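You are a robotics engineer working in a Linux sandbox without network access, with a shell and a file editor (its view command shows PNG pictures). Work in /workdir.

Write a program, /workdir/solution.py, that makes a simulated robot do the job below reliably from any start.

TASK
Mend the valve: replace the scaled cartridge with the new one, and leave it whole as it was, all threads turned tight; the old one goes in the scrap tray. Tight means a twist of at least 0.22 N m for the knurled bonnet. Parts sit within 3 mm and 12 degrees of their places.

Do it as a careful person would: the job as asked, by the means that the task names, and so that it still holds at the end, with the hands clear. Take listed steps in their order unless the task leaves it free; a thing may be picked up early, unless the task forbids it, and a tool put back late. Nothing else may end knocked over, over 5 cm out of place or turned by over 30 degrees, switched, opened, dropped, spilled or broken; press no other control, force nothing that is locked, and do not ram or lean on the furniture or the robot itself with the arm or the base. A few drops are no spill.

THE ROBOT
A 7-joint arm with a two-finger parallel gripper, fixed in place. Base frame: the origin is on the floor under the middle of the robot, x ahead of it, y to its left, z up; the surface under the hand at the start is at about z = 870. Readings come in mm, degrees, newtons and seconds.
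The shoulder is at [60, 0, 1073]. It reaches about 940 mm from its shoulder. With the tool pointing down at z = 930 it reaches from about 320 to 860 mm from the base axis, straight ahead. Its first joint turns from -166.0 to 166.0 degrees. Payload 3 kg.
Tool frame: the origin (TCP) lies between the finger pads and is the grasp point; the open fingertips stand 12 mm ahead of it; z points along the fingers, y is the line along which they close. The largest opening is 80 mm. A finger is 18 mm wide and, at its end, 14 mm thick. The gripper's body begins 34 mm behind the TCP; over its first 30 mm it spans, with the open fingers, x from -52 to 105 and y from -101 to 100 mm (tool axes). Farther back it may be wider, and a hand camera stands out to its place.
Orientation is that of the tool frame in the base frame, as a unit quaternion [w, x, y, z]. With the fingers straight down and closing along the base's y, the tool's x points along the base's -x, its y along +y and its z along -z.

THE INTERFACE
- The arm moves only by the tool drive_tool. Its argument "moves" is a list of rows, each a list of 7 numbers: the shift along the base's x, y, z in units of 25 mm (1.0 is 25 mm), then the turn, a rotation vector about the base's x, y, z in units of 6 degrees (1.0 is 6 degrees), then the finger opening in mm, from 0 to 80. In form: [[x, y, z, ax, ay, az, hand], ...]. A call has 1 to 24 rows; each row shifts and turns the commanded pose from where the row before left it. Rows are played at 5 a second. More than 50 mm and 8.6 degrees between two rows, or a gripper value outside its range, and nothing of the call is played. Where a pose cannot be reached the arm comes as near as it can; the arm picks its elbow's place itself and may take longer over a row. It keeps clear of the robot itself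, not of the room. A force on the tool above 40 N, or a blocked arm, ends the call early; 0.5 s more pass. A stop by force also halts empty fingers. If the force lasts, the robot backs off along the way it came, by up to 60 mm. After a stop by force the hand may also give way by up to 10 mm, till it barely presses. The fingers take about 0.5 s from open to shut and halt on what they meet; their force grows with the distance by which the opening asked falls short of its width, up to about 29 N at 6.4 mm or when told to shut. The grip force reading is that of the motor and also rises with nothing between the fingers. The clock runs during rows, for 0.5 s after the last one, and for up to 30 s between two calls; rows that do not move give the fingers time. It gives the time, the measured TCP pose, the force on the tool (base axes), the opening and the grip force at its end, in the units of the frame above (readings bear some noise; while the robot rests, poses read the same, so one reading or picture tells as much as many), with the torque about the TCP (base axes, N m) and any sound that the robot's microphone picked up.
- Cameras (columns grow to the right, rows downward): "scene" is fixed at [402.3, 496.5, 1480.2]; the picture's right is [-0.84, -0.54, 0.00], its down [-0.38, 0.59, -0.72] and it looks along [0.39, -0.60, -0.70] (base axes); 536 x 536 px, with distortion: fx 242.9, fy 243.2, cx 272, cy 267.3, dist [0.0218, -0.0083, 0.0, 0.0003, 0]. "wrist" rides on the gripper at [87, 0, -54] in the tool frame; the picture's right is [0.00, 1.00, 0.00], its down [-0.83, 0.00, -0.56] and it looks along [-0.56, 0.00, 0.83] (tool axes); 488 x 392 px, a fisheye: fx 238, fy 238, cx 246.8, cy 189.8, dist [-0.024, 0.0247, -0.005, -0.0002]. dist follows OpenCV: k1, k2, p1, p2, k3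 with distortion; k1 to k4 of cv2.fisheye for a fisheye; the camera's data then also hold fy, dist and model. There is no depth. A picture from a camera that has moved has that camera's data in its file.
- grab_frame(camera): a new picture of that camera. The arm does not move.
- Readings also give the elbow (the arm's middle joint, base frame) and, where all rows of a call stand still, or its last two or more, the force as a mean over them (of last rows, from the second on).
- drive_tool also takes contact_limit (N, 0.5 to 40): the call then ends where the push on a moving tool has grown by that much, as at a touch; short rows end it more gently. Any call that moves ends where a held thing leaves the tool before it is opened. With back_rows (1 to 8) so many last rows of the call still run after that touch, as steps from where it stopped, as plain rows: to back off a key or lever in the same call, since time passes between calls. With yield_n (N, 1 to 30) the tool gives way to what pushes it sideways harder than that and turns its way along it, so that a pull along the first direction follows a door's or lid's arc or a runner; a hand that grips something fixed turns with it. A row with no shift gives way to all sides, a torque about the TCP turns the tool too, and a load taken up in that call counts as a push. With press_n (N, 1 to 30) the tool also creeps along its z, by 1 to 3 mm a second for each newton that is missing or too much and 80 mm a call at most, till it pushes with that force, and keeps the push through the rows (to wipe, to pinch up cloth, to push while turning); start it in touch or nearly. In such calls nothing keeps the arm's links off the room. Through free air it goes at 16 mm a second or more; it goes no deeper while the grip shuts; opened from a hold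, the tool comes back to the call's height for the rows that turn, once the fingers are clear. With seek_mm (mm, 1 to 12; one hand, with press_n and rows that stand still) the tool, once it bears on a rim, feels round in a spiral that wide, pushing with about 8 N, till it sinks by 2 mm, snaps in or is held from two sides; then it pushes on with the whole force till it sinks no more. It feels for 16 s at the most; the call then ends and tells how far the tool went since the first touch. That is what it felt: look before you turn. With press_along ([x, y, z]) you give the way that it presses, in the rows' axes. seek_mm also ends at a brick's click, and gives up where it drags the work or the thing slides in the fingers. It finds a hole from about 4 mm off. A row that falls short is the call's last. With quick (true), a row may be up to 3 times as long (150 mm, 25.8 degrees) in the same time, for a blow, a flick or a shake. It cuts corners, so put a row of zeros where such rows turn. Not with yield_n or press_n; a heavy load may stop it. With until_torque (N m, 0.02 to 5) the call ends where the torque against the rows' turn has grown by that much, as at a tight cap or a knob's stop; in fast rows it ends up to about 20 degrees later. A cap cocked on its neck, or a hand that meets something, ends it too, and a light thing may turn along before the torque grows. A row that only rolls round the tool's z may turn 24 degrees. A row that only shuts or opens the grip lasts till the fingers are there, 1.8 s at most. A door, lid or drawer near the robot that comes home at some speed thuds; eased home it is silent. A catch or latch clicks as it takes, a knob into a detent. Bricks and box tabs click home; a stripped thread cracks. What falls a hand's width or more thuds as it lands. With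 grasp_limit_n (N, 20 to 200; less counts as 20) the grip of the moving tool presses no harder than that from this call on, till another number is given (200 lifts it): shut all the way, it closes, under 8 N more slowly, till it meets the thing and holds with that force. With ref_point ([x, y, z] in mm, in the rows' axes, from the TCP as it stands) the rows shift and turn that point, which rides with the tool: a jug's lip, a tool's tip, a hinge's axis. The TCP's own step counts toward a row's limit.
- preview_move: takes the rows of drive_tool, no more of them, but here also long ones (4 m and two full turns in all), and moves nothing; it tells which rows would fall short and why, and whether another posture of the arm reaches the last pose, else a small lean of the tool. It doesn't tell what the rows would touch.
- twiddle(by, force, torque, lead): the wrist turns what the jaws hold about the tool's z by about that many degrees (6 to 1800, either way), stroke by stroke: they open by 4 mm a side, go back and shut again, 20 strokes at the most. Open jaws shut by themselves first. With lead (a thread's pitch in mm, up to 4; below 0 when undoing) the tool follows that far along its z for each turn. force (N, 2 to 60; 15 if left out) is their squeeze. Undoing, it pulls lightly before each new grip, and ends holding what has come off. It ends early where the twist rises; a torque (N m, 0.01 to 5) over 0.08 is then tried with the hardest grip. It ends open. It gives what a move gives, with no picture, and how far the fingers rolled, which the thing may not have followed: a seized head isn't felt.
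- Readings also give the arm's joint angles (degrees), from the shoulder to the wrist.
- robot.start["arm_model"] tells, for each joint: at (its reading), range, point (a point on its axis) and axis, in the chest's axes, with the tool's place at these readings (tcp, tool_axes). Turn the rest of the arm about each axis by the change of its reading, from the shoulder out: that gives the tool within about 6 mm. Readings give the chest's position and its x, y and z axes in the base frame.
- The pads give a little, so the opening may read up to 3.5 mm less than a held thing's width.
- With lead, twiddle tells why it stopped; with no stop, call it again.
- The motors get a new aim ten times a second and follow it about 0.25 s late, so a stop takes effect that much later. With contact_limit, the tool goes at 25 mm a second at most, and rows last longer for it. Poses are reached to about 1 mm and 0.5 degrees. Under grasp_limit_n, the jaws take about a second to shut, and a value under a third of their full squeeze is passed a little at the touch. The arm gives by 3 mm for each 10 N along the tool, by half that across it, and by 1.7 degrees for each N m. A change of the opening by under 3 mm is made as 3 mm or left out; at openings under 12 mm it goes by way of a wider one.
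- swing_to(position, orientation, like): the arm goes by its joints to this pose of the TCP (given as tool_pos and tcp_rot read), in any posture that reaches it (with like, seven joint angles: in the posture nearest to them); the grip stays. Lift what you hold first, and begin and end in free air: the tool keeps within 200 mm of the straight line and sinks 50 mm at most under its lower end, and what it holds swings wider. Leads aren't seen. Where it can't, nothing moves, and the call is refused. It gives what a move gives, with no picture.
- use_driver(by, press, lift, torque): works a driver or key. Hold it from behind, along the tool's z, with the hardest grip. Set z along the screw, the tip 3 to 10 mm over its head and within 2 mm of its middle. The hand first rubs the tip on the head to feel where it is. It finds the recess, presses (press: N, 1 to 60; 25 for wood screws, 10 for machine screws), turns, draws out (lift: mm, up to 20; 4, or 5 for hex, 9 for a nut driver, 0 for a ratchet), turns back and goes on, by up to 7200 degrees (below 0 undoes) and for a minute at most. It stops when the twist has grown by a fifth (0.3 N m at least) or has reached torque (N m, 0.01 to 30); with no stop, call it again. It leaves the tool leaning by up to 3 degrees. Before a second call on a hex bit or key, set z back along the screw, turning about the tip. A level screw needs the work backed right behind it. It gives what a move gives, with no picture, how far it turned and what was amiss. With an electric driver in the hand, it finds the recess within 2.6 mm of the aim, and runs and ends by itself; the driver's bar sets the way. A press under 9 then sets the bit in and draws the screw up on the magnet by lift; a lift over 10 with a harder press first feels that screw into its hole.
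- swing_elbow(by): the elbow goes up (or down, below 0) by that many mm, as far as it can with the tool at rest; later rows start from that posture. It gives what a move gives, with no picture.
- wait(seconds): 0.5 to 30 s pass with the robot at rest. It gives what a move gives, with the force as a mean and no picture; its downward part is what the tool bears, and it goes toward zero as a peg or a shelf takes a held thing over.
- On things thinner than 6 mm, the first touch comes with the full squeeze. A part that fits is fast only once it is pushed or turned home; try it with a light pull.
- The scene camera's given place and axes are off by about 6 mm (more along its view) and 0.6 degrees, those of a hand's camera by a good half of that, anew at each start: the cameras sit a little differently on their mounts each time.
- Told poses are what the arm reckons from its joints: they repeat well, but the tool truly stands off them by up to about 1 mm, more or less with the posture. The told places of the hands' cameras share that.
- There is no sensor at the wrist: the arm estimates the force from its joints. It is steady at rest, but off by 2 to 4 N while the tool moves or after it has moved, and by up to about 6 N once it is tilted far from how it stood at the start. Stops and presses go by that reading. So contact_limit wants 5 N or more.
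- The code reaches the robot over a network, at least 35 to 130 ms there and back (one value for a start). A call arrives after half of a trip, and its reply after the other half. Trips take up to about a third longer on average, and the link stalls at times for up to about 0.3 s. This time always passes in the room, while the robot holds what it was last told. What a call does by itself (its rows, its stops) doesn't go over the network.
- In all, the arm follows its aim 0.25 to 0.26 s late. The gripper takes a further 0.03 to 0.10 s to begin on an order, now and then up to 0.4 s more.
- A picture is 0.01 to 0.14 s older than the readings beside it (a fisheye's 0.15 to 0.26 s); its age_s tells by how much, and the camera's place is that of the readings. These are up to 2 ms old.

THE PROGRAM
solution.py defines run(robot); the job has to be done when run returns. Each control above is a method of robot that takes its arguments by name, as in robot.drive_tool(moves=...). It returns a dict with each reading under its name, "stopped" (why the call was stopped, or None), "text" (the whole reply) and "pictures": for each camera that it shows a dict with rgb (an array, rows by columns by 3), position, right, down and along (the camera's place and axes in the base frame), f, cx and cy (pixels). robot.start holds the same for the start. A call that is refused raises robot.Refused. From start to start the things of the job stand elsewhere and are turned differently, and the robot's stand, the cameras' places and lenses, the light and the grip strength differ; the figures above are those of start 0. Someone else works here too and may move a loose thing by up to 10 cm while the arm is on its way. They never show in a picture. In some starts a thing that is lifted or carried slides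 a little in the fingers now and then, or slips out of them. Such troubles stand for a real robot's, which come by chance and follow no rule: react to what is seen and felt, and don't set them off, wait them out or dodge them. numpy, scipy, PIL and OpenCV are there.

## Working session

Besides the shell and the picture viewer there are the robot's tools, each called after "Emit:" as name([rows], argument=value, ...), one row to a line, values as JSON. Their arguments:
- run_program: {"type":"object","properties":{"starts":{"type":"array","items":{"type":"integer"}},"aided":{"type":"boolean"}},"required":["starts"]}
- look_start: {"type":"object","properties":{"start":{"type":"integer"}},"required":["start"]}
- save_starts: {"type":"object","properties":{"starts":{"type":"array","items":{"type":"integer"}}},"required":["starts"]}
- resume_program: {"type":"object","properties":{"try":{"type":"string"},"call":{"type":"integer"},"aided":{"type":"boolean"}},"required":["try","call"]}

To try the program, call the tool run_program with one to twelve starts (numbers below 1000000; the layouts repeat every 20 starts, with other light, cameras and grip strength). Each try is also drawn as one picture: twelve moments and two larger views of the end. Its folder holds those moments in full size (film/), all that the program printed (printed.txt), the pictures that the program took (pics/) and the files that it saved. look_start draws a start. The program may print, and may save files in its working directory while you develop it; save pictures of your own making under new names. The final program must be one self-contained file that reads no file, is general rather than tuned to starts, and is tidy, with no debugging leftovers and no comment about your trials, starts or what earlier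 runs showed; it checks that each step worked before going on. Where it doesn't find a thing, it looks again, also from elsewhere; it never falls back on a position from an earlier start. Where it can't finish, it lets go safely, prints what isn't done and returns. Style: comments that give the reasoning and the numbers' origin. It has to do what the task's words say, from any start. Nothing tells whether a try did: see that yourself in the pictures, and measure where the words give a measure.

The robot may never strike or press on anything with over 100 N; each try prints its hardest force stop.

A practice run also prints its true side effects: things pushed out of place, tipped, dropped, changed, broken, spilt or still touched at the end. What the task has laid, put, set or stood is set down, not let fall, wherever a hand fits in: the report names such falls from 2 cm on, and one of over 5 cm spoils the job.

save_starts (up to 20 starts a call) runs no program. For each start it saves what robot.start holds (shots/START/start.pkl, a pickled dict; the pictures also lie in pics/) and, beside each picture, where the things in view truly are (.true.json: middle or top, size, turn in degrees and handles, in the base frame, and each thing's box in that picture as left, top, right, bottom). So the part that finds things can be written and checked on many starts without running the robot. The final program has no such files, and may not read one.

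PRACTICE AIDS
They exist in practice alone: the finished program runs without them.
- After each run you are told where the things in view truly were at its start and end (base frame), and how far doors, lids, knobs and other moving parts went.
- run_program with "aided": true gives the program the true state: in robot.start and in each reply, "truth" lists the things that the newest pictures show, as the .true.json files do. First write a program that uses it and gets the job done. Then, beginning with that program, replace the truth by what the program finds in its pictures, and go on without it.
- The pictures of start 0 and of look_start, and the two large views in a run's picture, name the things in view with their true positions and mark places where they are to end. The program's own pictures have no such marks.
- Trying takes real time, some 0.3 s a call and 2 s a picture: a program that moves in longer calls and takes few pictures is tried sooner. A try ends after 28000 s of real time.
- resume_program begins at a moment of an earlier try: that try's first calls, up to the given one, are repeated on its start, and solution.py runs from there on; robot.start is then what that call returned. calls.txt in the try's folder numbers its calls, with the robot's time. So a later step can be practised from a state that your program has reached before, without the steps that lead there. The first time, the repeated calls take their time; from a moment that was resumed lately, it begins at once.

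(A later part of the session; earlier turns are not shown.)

```bash
cd /workdir && ls && cat aided.py && cat mont.py && cat tab.py
```

```text
a.png
aided.py
b.png
body.py
lib.py
m_scene0.png
m_scene1.png
m_wrist0.png
m_wrist1.png
mont.py
pics
runs
shots
solution.py
start0
tab.py
import numpy as np, pickle
from scipy.spatial.transform import Rotation as Rot
DOWN=np.array([[-1.,0,0],[0,1,0],[0,0,-1]])
def Rz(a): return Rot.from_euler('z',a,degrees=True).as_matrix()
def qmat(q): return Rot.from_quat([q[1],q[2],q[3],q[0]]).as_matrix()
def wrap(a): return (a+180)%360-180
class Lost(Exception): pass
class Arm:
    def __init__(s,robot):
        s.r=robot; s.last=robot.start; s.hand=80.; s.n=0; s.T={}; s.note(robot.start); s.yaw=0.; s.sync(); s.holding=None; s.out=open('log.txt','w')
    def log(s,*a): print(*a,file=s.out); s.out.flush()
    def note(s,r):
        for x in r.get('truth',[]):
            old=s.T.get(x['name'])
            if old and 'centre' in x and x['name']!=getattr(s,'holding',None) and np.linalg.norm(np.subtract(old['centre'],x['centre']))>12 and x['name']!='stone sample':
                print('MOVED',r.get('t'),x['name'],old['centre'],old.get('yaw'),'->',x['centre'],x.get('yaw'),x.get('tilt'),'tool',s.last['tool_pos'])
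            s.T[x['name']]=x
    @property
    def p(s): return np.array(s.last['tool_pos'],float)
    @property
    def R(s): return qmat(s.last['tcp_rot'])
    def sync(s):
        R=s.R; s.cp=s.p; s.cR=R; s.yaw+=wrap(np.degrees(np.arctan2(-R[1,0],-R[0,0]))-s.yaw)
        az=np.degrees(np.arctan2(s.p[1],s.p[0])); guess=az-s.last['joint angles'][6]
        s.yaw=guess+wrap(s.yaw-guess)
    def call(s,name,**k):
        r=getattr(s.r,name)(**k); s.last=r; s.note(r)
        s.log(name,{a:b for a,b in k.items() if a!='moves'},' | '.join(l for l in r['text'].split('\n') if not l.startswith(('chest','elbow','joints allow','mean'))))
        if s.holding and s.holding in s.T:
            x=s.T[s.holding]; s.log('     in hand',np.round(s.R.T@(np.array(x['centre'])-s.p),1),x['yaw']-round(s.yaw),x['tilt'])
        return r
    def go(s,p=None,yaw=None,hand=None,step=40,astep=8,hold=0,**k):
        if hand is not None: s.hand=hand
        p=s.cp if p is None else np.array(p,float); yaw=s.yaw if yaw is None else yaw
        n=int(max(1,np.ceil(np.linalg.norm(p-s.cp)/step),np.ceil(abs(yaw-s.yaw)/astep)))
        rows=[];R=s.cR
        for i in range(1,n+1):
            R2=Rz(s.yaw+(yaw-s.yaw)*i/n)@DOWN
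            rows.append([*map(float,(p-s.cp)/n/25),*map(float,Rot.from_matrix(R2@R.T).as_rotvec(degrees=True)/6),s.hand]);R=R2
        rows+=[[0,0,0,0,0,0,s.hand]]*hold
        s.cp,s.cR,s.yaw=p,R,yaw
        for i in range(0,len(rows),24):
            r=s.call('drive_tool',moves=rows[i:i+24],**k)
            if r['stopped']: s.sync(); break
        else: s.log('     err',np.round(s.p-s.cp,1),np.round(Rot.from_matrix(s.R@s.cR.T).as_rotvec(degrees=True),2))
        if s.holding and r['grip_width']<4:
            print('LOST',s.holding,r['t'],r['tool_pos'],r['stopped']); s.call('wait',seconds=2); s.snap('lost'); print('  now',s.T[s.holding]); raise Lost()
        return r
    def snap(s,tag,cam='wrist'):
        r=s.r.grab_frame(camera=cam); s.note(r); s.n+=1
        pickle.dump(dict(pic=r['pictures'][cam],p=s.p,R=s.R,truth=dict(s.T),w=s.last['grip_width'],yaw=s.yaw),open(f'{s.n:02d}_{tag}.pkl','wb'))
        s.log('snap',s.n,tag)
    def at(s,n): return np.array(s.T[n]['centre'][:2])
def gap(xy,yaw,q):
    d=(Rz(yaw)@DOWN)[:2,:2].T@(q-xy)
    return np.hypot(max(-52-d[0],d[0]-105,0),max(abs(d[1])-101,0))
def run(robot):
    a=Arm(robot)
    try: job(a)
    except Lost: a.holding=None; a.go([*a.p[:2],1100],hand=80); a.snap('after')
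def job(a):
    B,O,N,V='knurled bonnet','scaled cartridge','new cartridge','shower valve'
    v=a.at(B)
    a.go([v[0]-30,v[1]+120,1180],0,hold=1); a.snap('s0')
    a.go([v[0]+40,v[1]-80,1150],0,hold=1); a.snap('s1'); v=a.at(B)
    for y in (0,90,180):
        a.go([*v,1040],y,hold=1); a.snap(f'cal{y}')
    a.go([*v,1040],90,hold=1); v=a.at(B)
    a.go([*v,976],90,hand=70,step=15,hold=1); a.snap('pre')
    a.go(hand=0,hold=2); print('grip',a.last['grip_width'],a.last['grasp_force'])
    a.go(hold=6,press_n=12); a.sync()
    for i in range(5):
        a.go(yaw=a.yaw+5,astep=2.5,press_n=12); a.sync(); a.log('   ',a.T[B]['yaw'],a.T[V]['yaw'])
    print('loosened',a.T[B]['yaw'],a.T[V]['yaw'])
    for i in range(4):
        r=a.call('twiddle',by=-1800,force=25,lead=-2); a.sync(); print('undo',r['t'],r['fingers rolled'],r['stopped'],a.T[V]['centre'],a.T[V]['yaw'])
        if r['stopped']: break
    a.holding=B; v=a.at(V)
    r=a.go([*v,a.p[2]+5],step=3,hold=2)
    if r['mean force'][2]<-7: print('still on'); return
    a.go([*v,1030],step=10)
    P=v+[45,-120]
    a.go([*P,1030],90,hold=1); a.snap('bheld')
    a.go([*P,905],90); a.go([*P,880],step=4,contact_limit=6)
    a.holding=None; a.go(hand=70,hold=1); a.go([*P,1040])
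    a.go([*v,1040],0,hand=30,hold=1); a.snap('open'); v=a.at(V); vy=a.T[V]['yaw']+90
    a.go([*v,998],vy,step=15); a.go(hand=0,hold=1); a.holding=O
    a.go([*v,1036],step=10,hold=1); a.snap('oheld')
    t=np.array(a.T['tray']['top'][:2])
    ys=[0,30,60,90,-30,120,150,180,-60]; y=max(ys,key=lambda y:min(gap(t,y,v),45))
    a.go([*t,1030],y,hold=1); a.snap('tray'); t=np.array(a.T['tray']['top'][:2])
    a.go([*t,945]); a.go([*t,920],step=4,contact_limit=6)
    a.holding=None; a.go(hand=30,hold=1); a.go([*t,1030],hold=1); a.snap('scrapped')
    n=a.at(N); a.go([*n,1030],0,hold=1); a.snap('n0'); n=a.at(N); d=a.T[N]['yaw']+90
    az=np.degrees(np.arctan2(n[1],n[0]))
    c=[(min(gap(n,wrap(d+k-az-45)+az+45,v),45),-abs(k-45),wrap(d+k-az-45)+az+45,k) for k in (0,90,180) if abs(wrap(d+k-az-45))<145]
    g,_,y,k=max(c); print('pick',c)
    if g<26: print('too tight'); return
    a.go([*n,1030],y); a.go([*n,965],y,hold=1); a.snap('n1'); n=a.at(N)
    a.go([*n,925.5],step=12); a.go(hand=0,hold=1); a.holding=N
    a.go([*n,1036]); a.go([*v,1036],vy+k,hold=1); a.snap('nheld'); v=a.at(V); vy=a.T[V]['yaw']+90
    a.go([*v,1029],vy+k,step=4); a.go([*v,990],step=2,contact_limit=6); print('inserted',a.p,a.T[N])
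    a.holding=None; a.go(hand=30,hold=1); a.go([*v,1040],hold=1); a.snap('nin')
    a.go([*P,1030],90,hand=70); a.go([*P,950],hold=1); a.snap('bpark'); P=a.at(B)
    a.go([*P,888],step=15); a.go(hand=0,hold=1); a.holding=B
    a.go([*P,1030]); a.go([*v,1030],hold=1); a.snap('bheld2'); v=a.at(V)
    a.go([*v,1015],step=5);a.go([*v,975],step=2,contact_limit=6); print('bonnet on',a.p,a.T[B])
    a.holding=None
    for i in range(4):
        r=a.call('twiddle',by=1800,force=15,lead=2); a.sync(); print('do',r['t'],r['fingers rolled'],r['stopped'],a.T[B]['centre'],a.T[B]['yaw'],a.T[V]['centre'],a.T[V]['yaw'])
        if r['stopped']: break
    a.snap('seated')
    a.go(hand=0,hold=2); a.go(hold=6,press_n=12); a.sync()
    for i in range(6):
        a.go(yaw=a.yaw-3,astep=1.5,press_n=12); a.sync(); print('   ',round(a.yaw,1),a.last['moment'][2],a.T[B]['yaw'],a.T[V]['yaw'],end='')
    a.go(hand=70,hold=1); a.go([*v,1040],hold=1); a.snap('end')
import sys,pickle,numpy as np,cv2
from PIL import Image
out=sys.argv[1]; sc=float(sys.argv[2]); nc=int(sys.argv[3])
ims=[]
for f in sys.argv[4:]:
    im=pickle.load(open(f,'rb'))['pic']['rgb'] if f.endswith('pkl') else np.array(Image.open(f).convert('RGB'))
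    im=cv2.resize(im,None,fx=sc,fy=sc,interpolation=cv2.INTER_CUBIC)
    cv2.putText(im,'/'.join(f.split('/')[-2:]),(5,15),0,.5,(255,255,0),1); ims.append(im)
h=max(i.shape[0] for i in ims);w=max(i.shape[1] for i in ims)
M=np.zeros((h*((len(ims)+nc-1)//nc),w*nc,3),np.uint8)
for j,i in enumerate(ims): M[(j//nc)*h:(j//nc)*h+i.shape[0],(j%nc)*w:(j%nc)*w+i.shape[1]]=i
Image.fromarray(M).save(out)
import json,pickle
for i in range(20):
    s=pickle.load(open(f'shots/{i}/start.pkl','rb'))
    T={}
    for c in ('scene','wrist'):
        for t in json.load(open(f'shots/{i}/pics/000_{c}.true.json'))['things']:
            T[t['name']+(str(t.get('centre')) if t['name']=='stone sample' else '')]=t
    print(i,s['tool_pos'],s['tcp_rot'],s['pictures']['scene']['position'],s['pictures']['scene']['rgb'].shape,s['pictures']['wrist']['rgb'].shape, s['pictures']['wrist']['f'],s['chest position'])
    for n,t in sorted(T.items()):
        if n.startswith('stone'): continue
        print('    ',n,t.get('centre',t.get('top')),t.get('size'),t.get('yaw'),t.get('foot_top_z'))
```

```bash
cd /workdir && python3 tab.py; ls runs; cat shots/0/pics/000_wrist.true.json | head -c 3000
```

```text
0 [517.6, 71.7, 1244.5] [0.0, 0.0, 1.0, 0.0] [ 402.3  496.5 1480.2] (536, 536, 3) (392, 488, 3) 238.0 [0.1, -0.1, 1073.0]
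     flood light head [808.0, -145.0, 1023.0] None None None
     knurled bonnet [655.0, 175.0, 973.0] [51.0, 51.0, 28.0] -90.0 [959.0, 987.0]
     new cartridge [543.0, 295.0, 900.0] [35.0, 38.0, 61.0] -101.0 [870.0, 931.0]
     scaled cartridge [654.0, 175.0, 972.0] [35.0, 38.0, 61.0] -90.0 [942.0, 1003.0]
     shower valve [655.0, 175.0, 920.0] [92.0, 240.0, 100.0] -90.0 [870.0, 970.0]
     tray [659.0, 311.0, 874.0] [124.0, 69.0] -108.0 None
1 [387.1, -8.5, 1237.4] [0.001, -0.001, 1.0, 0.0] [ 402.   497.4 1633.3] (536, 536, 3) (392, 488, 3) 238.0 [-0.2, 0.0, 1072.9]
     flood light head [758.0, -144.0, 1023.0] None None None
     knurled bonnet [605.0, 175.0, 973.0] [51.0, 51.0, 28.0] -90.0 [959.0, 987.0]
     new cartridge [628.0, 366.0, 900.0] [35.0, 38.0, 61.0] -61.0 [870.0, 931.0]
     scaled cartridge [604.0, 175.0, 972.0] [35.0, 38.0, 61.0] -90.0 [942.0, 1003.0]
     shower valve [605.0, 175.0, 920.0] [92.0, 240.0, 100.0] -90.0 [870.0, 970.0]
     tray [504.0, 424.0, 874.0] [124.0, 69.0] -82.0 None
2 [215.6, 356.6, 1208.1] [-0.002, 0.0, 1.0, 0.003] [ 399.1  648.6 1632.5] (536, 536, 3) (392, 488, 3) 238.0 [0.0, -0.1, 1072.8]
     knurled bonnet [605.0, 225.0, 973.0] [51.0, 51.0, 28.0] -90.0 [959.0, 987.0]
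     new cartridge [530.0, 326.0, 900.0] [35.0, 38.0, 61.0] 5.0 [870.0, 931.0]
     scaled cartridge [604.0, 225.0, 972.0] [35.0, 38.0, 61.0] -90.0 [942.0, 1003.0]
     tray [508.0, 466.0, 874.0] [124.0, 69.0] -84.0 None
3 [391.5, 141.4, 1220.3] [0.0, 0.0, 1.0, 0.0] [ 223.7 -495.9 1476.3] (536, 536, 3) (392, 488, 3) 238.0 [-0.0, -0.1, 1073.0]
     knurled bonnet [605.0, 225.0, 973.0] [51.0, 51.0, 28.0] -90.0 [959.0, 987.0]
     new cartridge [475.0, 367.0, 900.0] [35.0, 38.0, 61.0] 118.0 [870.0, 931.0]
     scaled cartridge [604.0, 225.0, 972.0] [35.0, 38.0, 61.0] -90.0 [942.0, 1003.0]
     shower valve [605.0, 225.0, 920.0] [92.0, 240.0, 100.0] -90.0 [870.0, 970.0]
     tray [502.0, 505.0, 874.0] [124.0, 69.0] -84.0 None
4 [466.7, 259.8, 1183.8] [0.002, -0.002, 1.0, 0.0] [ 223.3  647.2 1634.1] (536, 536, 3) (392, 488, 3) 238.0 [-0.1, -0.1, 1072.9]
     knurled bonnet [655.0, 225.0, 973.0] [51.0, 51.0, 28.0] -90.0 [959.0, 987.0]
     new cartridge [609.0, 330.0, 900.0] [35.0, 38.0, 61.0] -98.0 [870.0, 931.0]
     scaled cartridge [654.0, 225.0, 972.0] [35.0, 38.0, 61.0] -90.0 [942.0, 1003.0]
     scrap tray [545.0, 438.0, 881.0] [130.0, 75.0, 22.0] -91.0 [870.0, 892.0]
     shower valve [655.0, 225.0, 920.0] [92.0, 240.0, 100.0] -90.0 [870.0, 970.0]
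     tray [545.0, 438.0, 874.0] [124.0, 69.0] -91.0 None
5 [338.6, 333.8, 1136.7] [0.0, -0.002, 1.0, 0.001] [ 400.9  647.5 1472.9] (536, 536, 3) (392, 488, 3) 238.0 [-0.0, 0.1, 1073.0]
     knurled bonnet [605.0, 225.0, 973.0] [51.0, 51.0, 28.0] -90.0 [959.0, 987.0]
     new cartridge [531.0, 319.0, 900.0] [35.0, 38.0, 61.0] -159.0 [870.0, 931.0]
     scaled cartridge [604.0, 225.0, 972.0] [35.0, 38.0, 61.0] -90.0 [942.0, 1003.0]
     scrap tray [520.0, 462.0, 881.0] [130.0, 75.0, 22.0] -112.0 [870.0, 892.0]
     shower valve [605.0, 225.0, 920.0] [92.0, 240.0, 100.0] -90.0 [870.0, 970.0]
     tray [520.0, 462.0, 874.0] [124.0, 69.0] -112.0 None
6 [339.1, 323.4, 1136.2] [0.0, 0.001, 1.0, 0.0] [ 402.   500.6 1631.6] (536, 536, 3) (392, 488, 3) 238.0 [0.2, -0.1, 1072.9]
     knurled bonnet [705.0, 225.0, 973.0] [51.0, 51.0, 28.0] -90.0 [959.0, 987.0]
     new cartridge [687.0, 312.0, 900.0] [35.0, 38.0, 61.0] 139.0 [870.0, 931.0]
     scaled cartridge [704.0, 225.0, 972.0] [35.0, 38.0, 61.0] -90.0 [942.0, 1003.0]
     scrap tray [621.0, 493.0, 881.0] [130.0, 75.0, 22.0] -106.0 [870.0, 892.0]
     shower valve [705.0, 225.0, 920.0] [92.0, 240.0, 100.0] -90.0 [870.0, 970.0]
     tray [621.0, 493.0, 874.0] [124.0, 69.0] -106.0 None
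7 [480.5, 2.4, 1176.8] [0.0, 0.0, 1.0, 0.0] [ 223.1  647.5 1633.8] (536, 536, 3) (392, 488, 3) 238.0 [-0.0, -0.0, 1072.9]
     flood light head [758.0, -145.0, 1023.0] None None None
     knurled bonnet [605.0, 175.0, 973.0] [51.0, 51.0, 28.0] -90.0 [959.0, 987.0]
     new cartridge [501.0, 280.0, 900.0] [35.0, 38.0, 61.0] -85.0 [870.0, 931.0]
     scaled cartridge [604.0, 175.0, 972.0] [35.0, 38.0, 61.0] -90.0 [942.0, 1003.0]
     shower valve [605.0, 175.0, 920.0] [92.0, 240.0, 100.0] -90.0 [870.0, 970.0]
     tray [496.0, 404.0, 874.0] [124.0, 69.0] -92.0 None
8 [449.1, -83.4, 1209.8] [0.0, 0.0, 1.0, 0.0] [  53.9 -645.7 1477.2] (536, 536, 3) (392, 488, 3) 238.0 [-0.1, -0.0, 1073.0]
     flood light head [758.0, -244.0, 1023.0] None None None
     knurled bonnet [605.0, 75.0, 973.0] [51.0, 51.0, 28.0] -90.0 [959.0, 987.0]
     new cartridge [466.0, 183.0, 900.0] [35.0, 38.0, 61.0] -112.0 [870.0, 931.0]
     scaled cartridge [604.0, 75.0, 972.0] [35.0, 38.0, 61.0] -90.0 [942.0, 1003.0]
     shower valve [605.0, 75.0, 920.0] [92.0, 240.0, 100.0] -90.0 [870.0, 970.0]
     tray [516.0, 293.0, 874.0] [124.0, 69.0] -99.0 None
9 [349.3, 172.2, 1164.6] [0.0, 0.0, 1.0, 0.0] [ 222.6  648.2 1633.1] (536, 536, 3) (392, 488, 3) 238.0 [-0.0, -0.1, 1072.9]
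     knurled bonnet [555.0, 175.0, 973.0] [51.0, 51.0, 28.0] -90.0 [959.0, 987.0]
     new cartridge [461.0, 286.0, 900.0] [35.0, 38.0, 61.0] 35.0 [870.0, 931.0]
     scaled cartridge [554.0, 175.0, 972.0] [35.0, 38.0, 61.0] -90.0 [942.0, 1003.0]
     scrap tray [471.0, 421.0, 881.0] [130.0, 75.0, 22.0] -82.0 [870.0, 892.0]
     shower valve [555.0, 175.0, 920.0] [92.0, 240.0, 100.0] -90.0 [870.0, 970.0]
     tray [471.0, 421.0, 874.0] [124.0, 69.0] -82.0 None
10 [441.7, 222.5, 1194.0] [0.0, 0.0, 1.0, 0.0] [  50.2 -646.  1633.8] (536, 536, 3) (392, 488, 3) 238.0 [0.1, 0.1, 1073.0]
     knurled bonnet [605.0, 225.0, 973.0] [51.0, 51.0, 28.0] -90.0 [959.0, 987.0]
     new cartridge [509.0, 346.0, 900.0] [35.0, 38.0, 61.0] -10.0 [870.0, 931.0]
     scaled cartridge [604.0, 225.0, 972.0] [35.0, 38.0, 61.0] -90.0 [942.0, 1003.0]
     scrap tray [530.0, 459.0, 881.0] [130.0, 75.0, 22.0] -78.0 [870.0, 892.0]
     shower valve [605.0, 225.0, 920.0] [92.0, 240.0, 100.0] -90.0 [870.0, 970.0]
     tray [530.0, 459.0, 874.0] [124.0, 69.0] -78.0 None
11 [401.6, 85.9, 1221.0] [0.0, -0.001, 1.0, -0.001] [ 222.8  497.3 1473.7] (536, 536, 3) (392, 488, 3) 238.0 [0.1, 0.0, 1072.8]
     flood light head [658.0, -95.0, 1023.0] None None None
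     knurled bonnet [505.0, 225.0, 973.0] [51.0, 51.0, 28.0] -90.0 [959.0, 987.0]
     new cartridge [418.0, 328.0, 900.0] [35.0, 38.0, 61.0] 47.0 [870.0, 931.0]
     scaled cartridge [504.0, 225.0, 972.0] [35.0, 38.0, 61.0] -90.0 [942.0, 1003.0]
     shower valve [505.0, 225.0, 920.0] [92.0, 240.0, 100.0] -90.0 [870.0, 970.0]
     tray [421.0, 474.0, 874.0] [124.0, 69.0] -87.0 None
12 [388.3, -95.2, 1141.2] [-0.001, -0.003, 1.0, 0.0] [ 401.3  497.  1633.2] (536, 536, 3) (392, 488, 3) 238.0 [0.1, -0.2, 1073.0]
     cup hinge [520.0, -138.0, 725.0] [100.0, 62.0, 14.0] 13.0 [718.0, 732.0]
     flood light head [758.0, -194.0, 1023.0] None None None
     knurled bonnet [605.0, 125.0, 973.0] [51.0, 51.0, 28.0] -90.0 [959.0, 987.0]
     new cartridge [450.0, 257.0, 900.0] [35.0, 38.0, 61.0] -66.0 [870.0, 931.0]
     scaled cartridge [604.0, 125.0, 972.0] [35.0, 38.0, 61.0] -90.0 [942.0, 1003.0]
     shower valve [605.0, 125.0, 920.0] [92.0, 240.0, 100.0] -90.0 [870.0, 970.0]
     tray [558.0, 311.0, 874.0] [124.0, 69.0] -93.0 None
13 [458.9, -97.2, 1159.8] [0.0, 0.0, 1.0, 0.0] [ 400.9  496.2 1473.7] (536, 536, 3) (392, 488, 3) 238.0 [0.1, -0.0, 1072.9]
     flood light head [758.0, -194.0, 1023.0] None None None
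     knurled bonnet [605.0, 125.0, 973.0] [51.0, 51.0, 28.0] -90.0 [959.0, 987.0]
     new cartridge [519.0, 241.0, 900.0] [35.0, 38.0, 61.0] -103.0 [870.0, 931.0]
     scaled cartridge [604.0, 125.0, 972.0] [35.0, 38.0, 61.0] -90.0 [942.0, 1003.0]
     shower valve [605.0, 125.0, 920.0] [92.0, 240.0, 100.0] -90.0 [870.0, 970.0]
     tray [502.0, 380.0, 874.0] [124.0, 69.0] -89.0 None
14 [336.3, 245.3, 1242.9] [0.0, -0.001, 1.0, -0.001] [  55.2  498.9 1475.5] (536, 536, 3) (392, 488, 3) 238.0 [-0.2, 0.1, 1073.0]
     knurled bonnet [555.0, 175.0, 973.0] [51.0, 51.0, 28.0] -90.0 [959.0, 987.0]
     new cartridge [455.0, 262.0, 900.0] [35.0, 38.0, 61.0] -157.0 [870.0, 931.0]
     scaled cartridge [554.0, 175.0, 972.0] [35.0, 38.0, 61.0] -90.0 [942.0, 1003.0]
     scrap tray [465.0, 422.0, 881.0] [130.0, 75.0, 22.0] -99.0 [870.0, 892.0]
     shower valve [555.0, 175.0, 920.0] [92.0, 240.0, 100.0] -90.0 [870.0, 970.0]
     tray [465.0, 422.0, 874.0] [124.0, 69.0] -99.0 None
15 [447.7, 254.3, 1147.8] [0.0, 0.0, 1.0, 0.0] [ 223.5  648.6 1633.6] (536, 536, 3) (392, 488, 3) 238.0 [0.1, -0.1, 1073.0]
     canvas drop cloth [717.0, 495.0, 891.0] None None None
     flood light head [758.0, -44.0, 1023.0] None None None
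     knurled bonnet [605.0, 275.0, 973.0] [51.0, 51.0, 28.0] -90.0 [959.0, 987.0]
     new cartridge [468.0, 419.0, 900.0] [35.0, 38.0, 61.0] -94.0 [870.0, 931.0]
     scaled cartridge [603.0, 275.0, 972.0] [35.0, 38.0, 61.0] -90.0 [942.0, 1003.0]
     scrap tray [580.0, 423.0, 881.0] [130.0, 75.0, 22.0] -123.0 [870.0, 892.0]
     shower valve [605.0, 275.0, 920.0] [92.0, 240.0, 100.0] -90.0 [870.0, 970.0]
     tray [580.0, 423.0, 874.0] [124.0, 69.0] -123.0 None
16 [407.3, 24.7, 1165.2] [0.0, 0.0, 1.0, 0.0] [ 220.8 -644.3 1477.8] (536, 536, 3) (392, 488, 3) 238.0 [-0.0, -0.2, 1072.9]
     flood light head [708.0, -145.0, 1023.0] None None None
     knurled bonnet [555.0, 175.0, 973.0] [51.0, 51.0, 28.0] -90.0 [959.0, 987.0]
     new cartridge [403.0, 337.0, 900.0] [35.0, 38.0, 61.0] -95.0 [870.0, 931.0]
     scaled cartridge [554.0, 175.0, 972.0] [35.0, 38.0, 61.0] -90.0 [942.0, 1003.0]
     shower valve [555.0, 175.0, 920.0] [92.0, 240.0, 100.0] -90.0 [870.0, 970.0]
     tray [505.0, 370.0, 874.0] [124.0, 69.0] -90.0 None
17 [283.3, 332.5, 1160.5] [0.001, 0.0, 1.0, 0.001] [ 400.5  496.5 1479.6] (536, 536, 3) (392, 488, 3) 238.0 [-0.0, -0.1, 1072.9]
     knurled bonnet [555.0, 225.0, 973.0] [51.0, 51.0, 28.0] -90.0 [959.0, 987.0]
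     new cartridge [455.0, 311.0, 900.0] [35.0, 38.0, 61.0] -81.0 [870.0, 931.0]
     scaled cartridge [554.0, 225.0, 972.0] [35.0, 38.0, 61.0] -90.0 [942.0, 1003.0]
     scrap tray [552.0, 361.0, 881.0] [130.0, 75.0, 22.0] -88.0 [870.0, 892.0]
     shower valve [555.0, 225.0, 920.0] [92.0, 240.0, 100.0] -90.0 [870.0, 970.0]
     tray [552.0, 361.0, 874.0] [124.0, 69.0] -88.0 None
18 [524.8, 135.1, 1195.5] [0.0, 0.0, 1.0, 0.0] [ 223.2 -495.9 1475.5] (536, 536, 3) (392, 488, 3) 238.0 [-0.3, 0.1, 1073.1]
     canvas drop cloth [767.0, 345.0, 891.0] None None None
     knurled bonnet [655.0, 125.0, 973.0] [51.0, 51.0, 28.0] -90.0 [959.0, 987.0]
     new cartridge [654.0, 309.0, 900.0] [35.0, 38.0, 61.0] -55.0 [870.0, 931.0]
     scaled cartridge [654.0, 125.0, 972.0] [35.0, 38.0, 61.0] -90.0 [942.0, 1003.0]
     scrap tray [558.0, 405.0, 881.0] [130.0, 75.0, 22.0] -85.0 [870.0, 892.0]
     shower valve [655.0, 125.0, 920.0] [92.0, 240.0, 100.0] -90.0 [870.0, 970.0]
     tray [558.0, 405.0, 874.0] [124.0, 69.0] -85.0 None
19 [259.3, 458.9, 1243.3] [0.0, 0.0, 1.0, 0.0] [ 399.1  647.  1473.2] (536, 536, 3) (392, 488, 3) 238.0 [-0.0, -0.0, 1073.0]
     knurled bonnet [655.0, 125.0, 973.0] [51.0, 51.0, 28.0] -90.0 [959.0, 987.0]
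     new cartridge [567.0, 228.0, 900.0] [35.0, 38.0, 61.0] -169.0 [870.0, 931.0]
     scaled cartridge [654.0, 125.0, 972.0] [35.0, 38.0, 61.0] -90.0 [942.0, 1003.0]
     tray [575.0, 390.0, 874.0] [124.0, 69.0] -79.0 None
002_start1
003_start0
004_start0
005_start0
006_start0
007_start0
008_start0
009_start0
010_start0
011_start1
011_start2
011_start3
011_start4
012_start1
012_start2
012_start3
012_start4
012_start5
012_start6
012_start7
012_start8
{"time_s": 0.0, "things": [{"name": "new cartridge", "centre": [543.0, 295.0, 900.0], "size": [35.0, 38.0, 61.0], "yaw": -101.0, "tilt": 0, "foot_top_z": [870.0, 931.0], "box": [352, 105, 379, 131]}, {"name": "knurled bonnet", "centre": [655.0, 175.0, 973.0], "size": [51.0, 51.0, 28.0], "yaw": -90.0, "tilt": 0, "foot_top_z": [959.0, 987.0], "box": [293, 173, 325, 206]}, {"name": "scaled cartridge", "centre": [654.0, 175.0, 972.0], "size": [35.0, 38.0, 61.0], "yaw": -90.0, "tilt": 0, "foot_top_z": [942.0, 1003.0], "box": [305, 191, 316, 203]}, {"name": "tray", "top": [659.0, 311.0, 874.0], "size": [124.0, 69.0], "yaw": -108.0}, {"name": "stone sample", "centre": [570.0, 19.0, 878.0], "size": [100.0, 100.0, 16.0], "yaw": -96.0, "tilt": 0, "foot_top_z": [870.0, 886.0], "box": [189, 93, 249, 151]}, {"name": "shower valve", "centre": [655.0, 175.0, 920.0], "size": [92.0, 240.0, 100.0], "yaw": -90.0, "tilt": 0, "foot_top_z": [870.0, 970.0], "box": [272, 103, 335, 225]}, {"name": "stone sample", "centre": [571.0, -112.0, 878.0], "size": [100.0, 100.0, 16.0], "yaw": -90.0, "tilt": 0, "foot_top_z": [870.0, 886.0], "box": [119, 98, 183, 154]}, {"name": "flood light head", "centre": [808.0, -145.0, 1023.0], "handles": [[808.0, -145.0, 1120.0]], "moves": "turns", "axis": [0.64, 0.77, 0.0], "pivot": [808.0, -145.0, 1020.0], "now": 0.0, "shut_open":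 [0.0, 60.0], "box": [90, 219, 189, 322]}]}
```

```bash
cd /workdir && ls runs/012_start2 runs/012_start4 runs/003_start0 && python3 mont.py a.png 1.0 4 runs/012_start4/*.pkl
```

```text
runs/003_start0:
board.pkl
calls.txt
film
film.png
n0.pkl
n1.pkl
n2.pkl
pics
printed.txt
solution.py
v0.pkl
v1.pkl
v2.pkl
v3.pkl
v4.pkl

runs/012_start2:
01_s0.pkl
02_s1.pkl
03_cal0.pkl
04_cal90.pkl
05_cal180.pkl
06_pre.pkl
07_bheld.pkl
08_open.pkl
09_oheld.pkl
10_tray.pkl
11_scrapped.pkl
12_n0.pkl
calls.txt
film
film.png
log.txt
pics
printed.txt
solution.py

runs/012_start4:
01_s0.pkl
02_s1.pkl
03_cal0.pkl
04_cal90.pkl
05_cal180.pkl
06_pre.pkl
07_bheld.pkl
08_open.pkl
09_oheld.pkl
10_tray.pkl
11_scrapped.pkl
12_n0.pkl
calls.txt
film
film.png
log.txt
pics
printed.txt
solution.py
```

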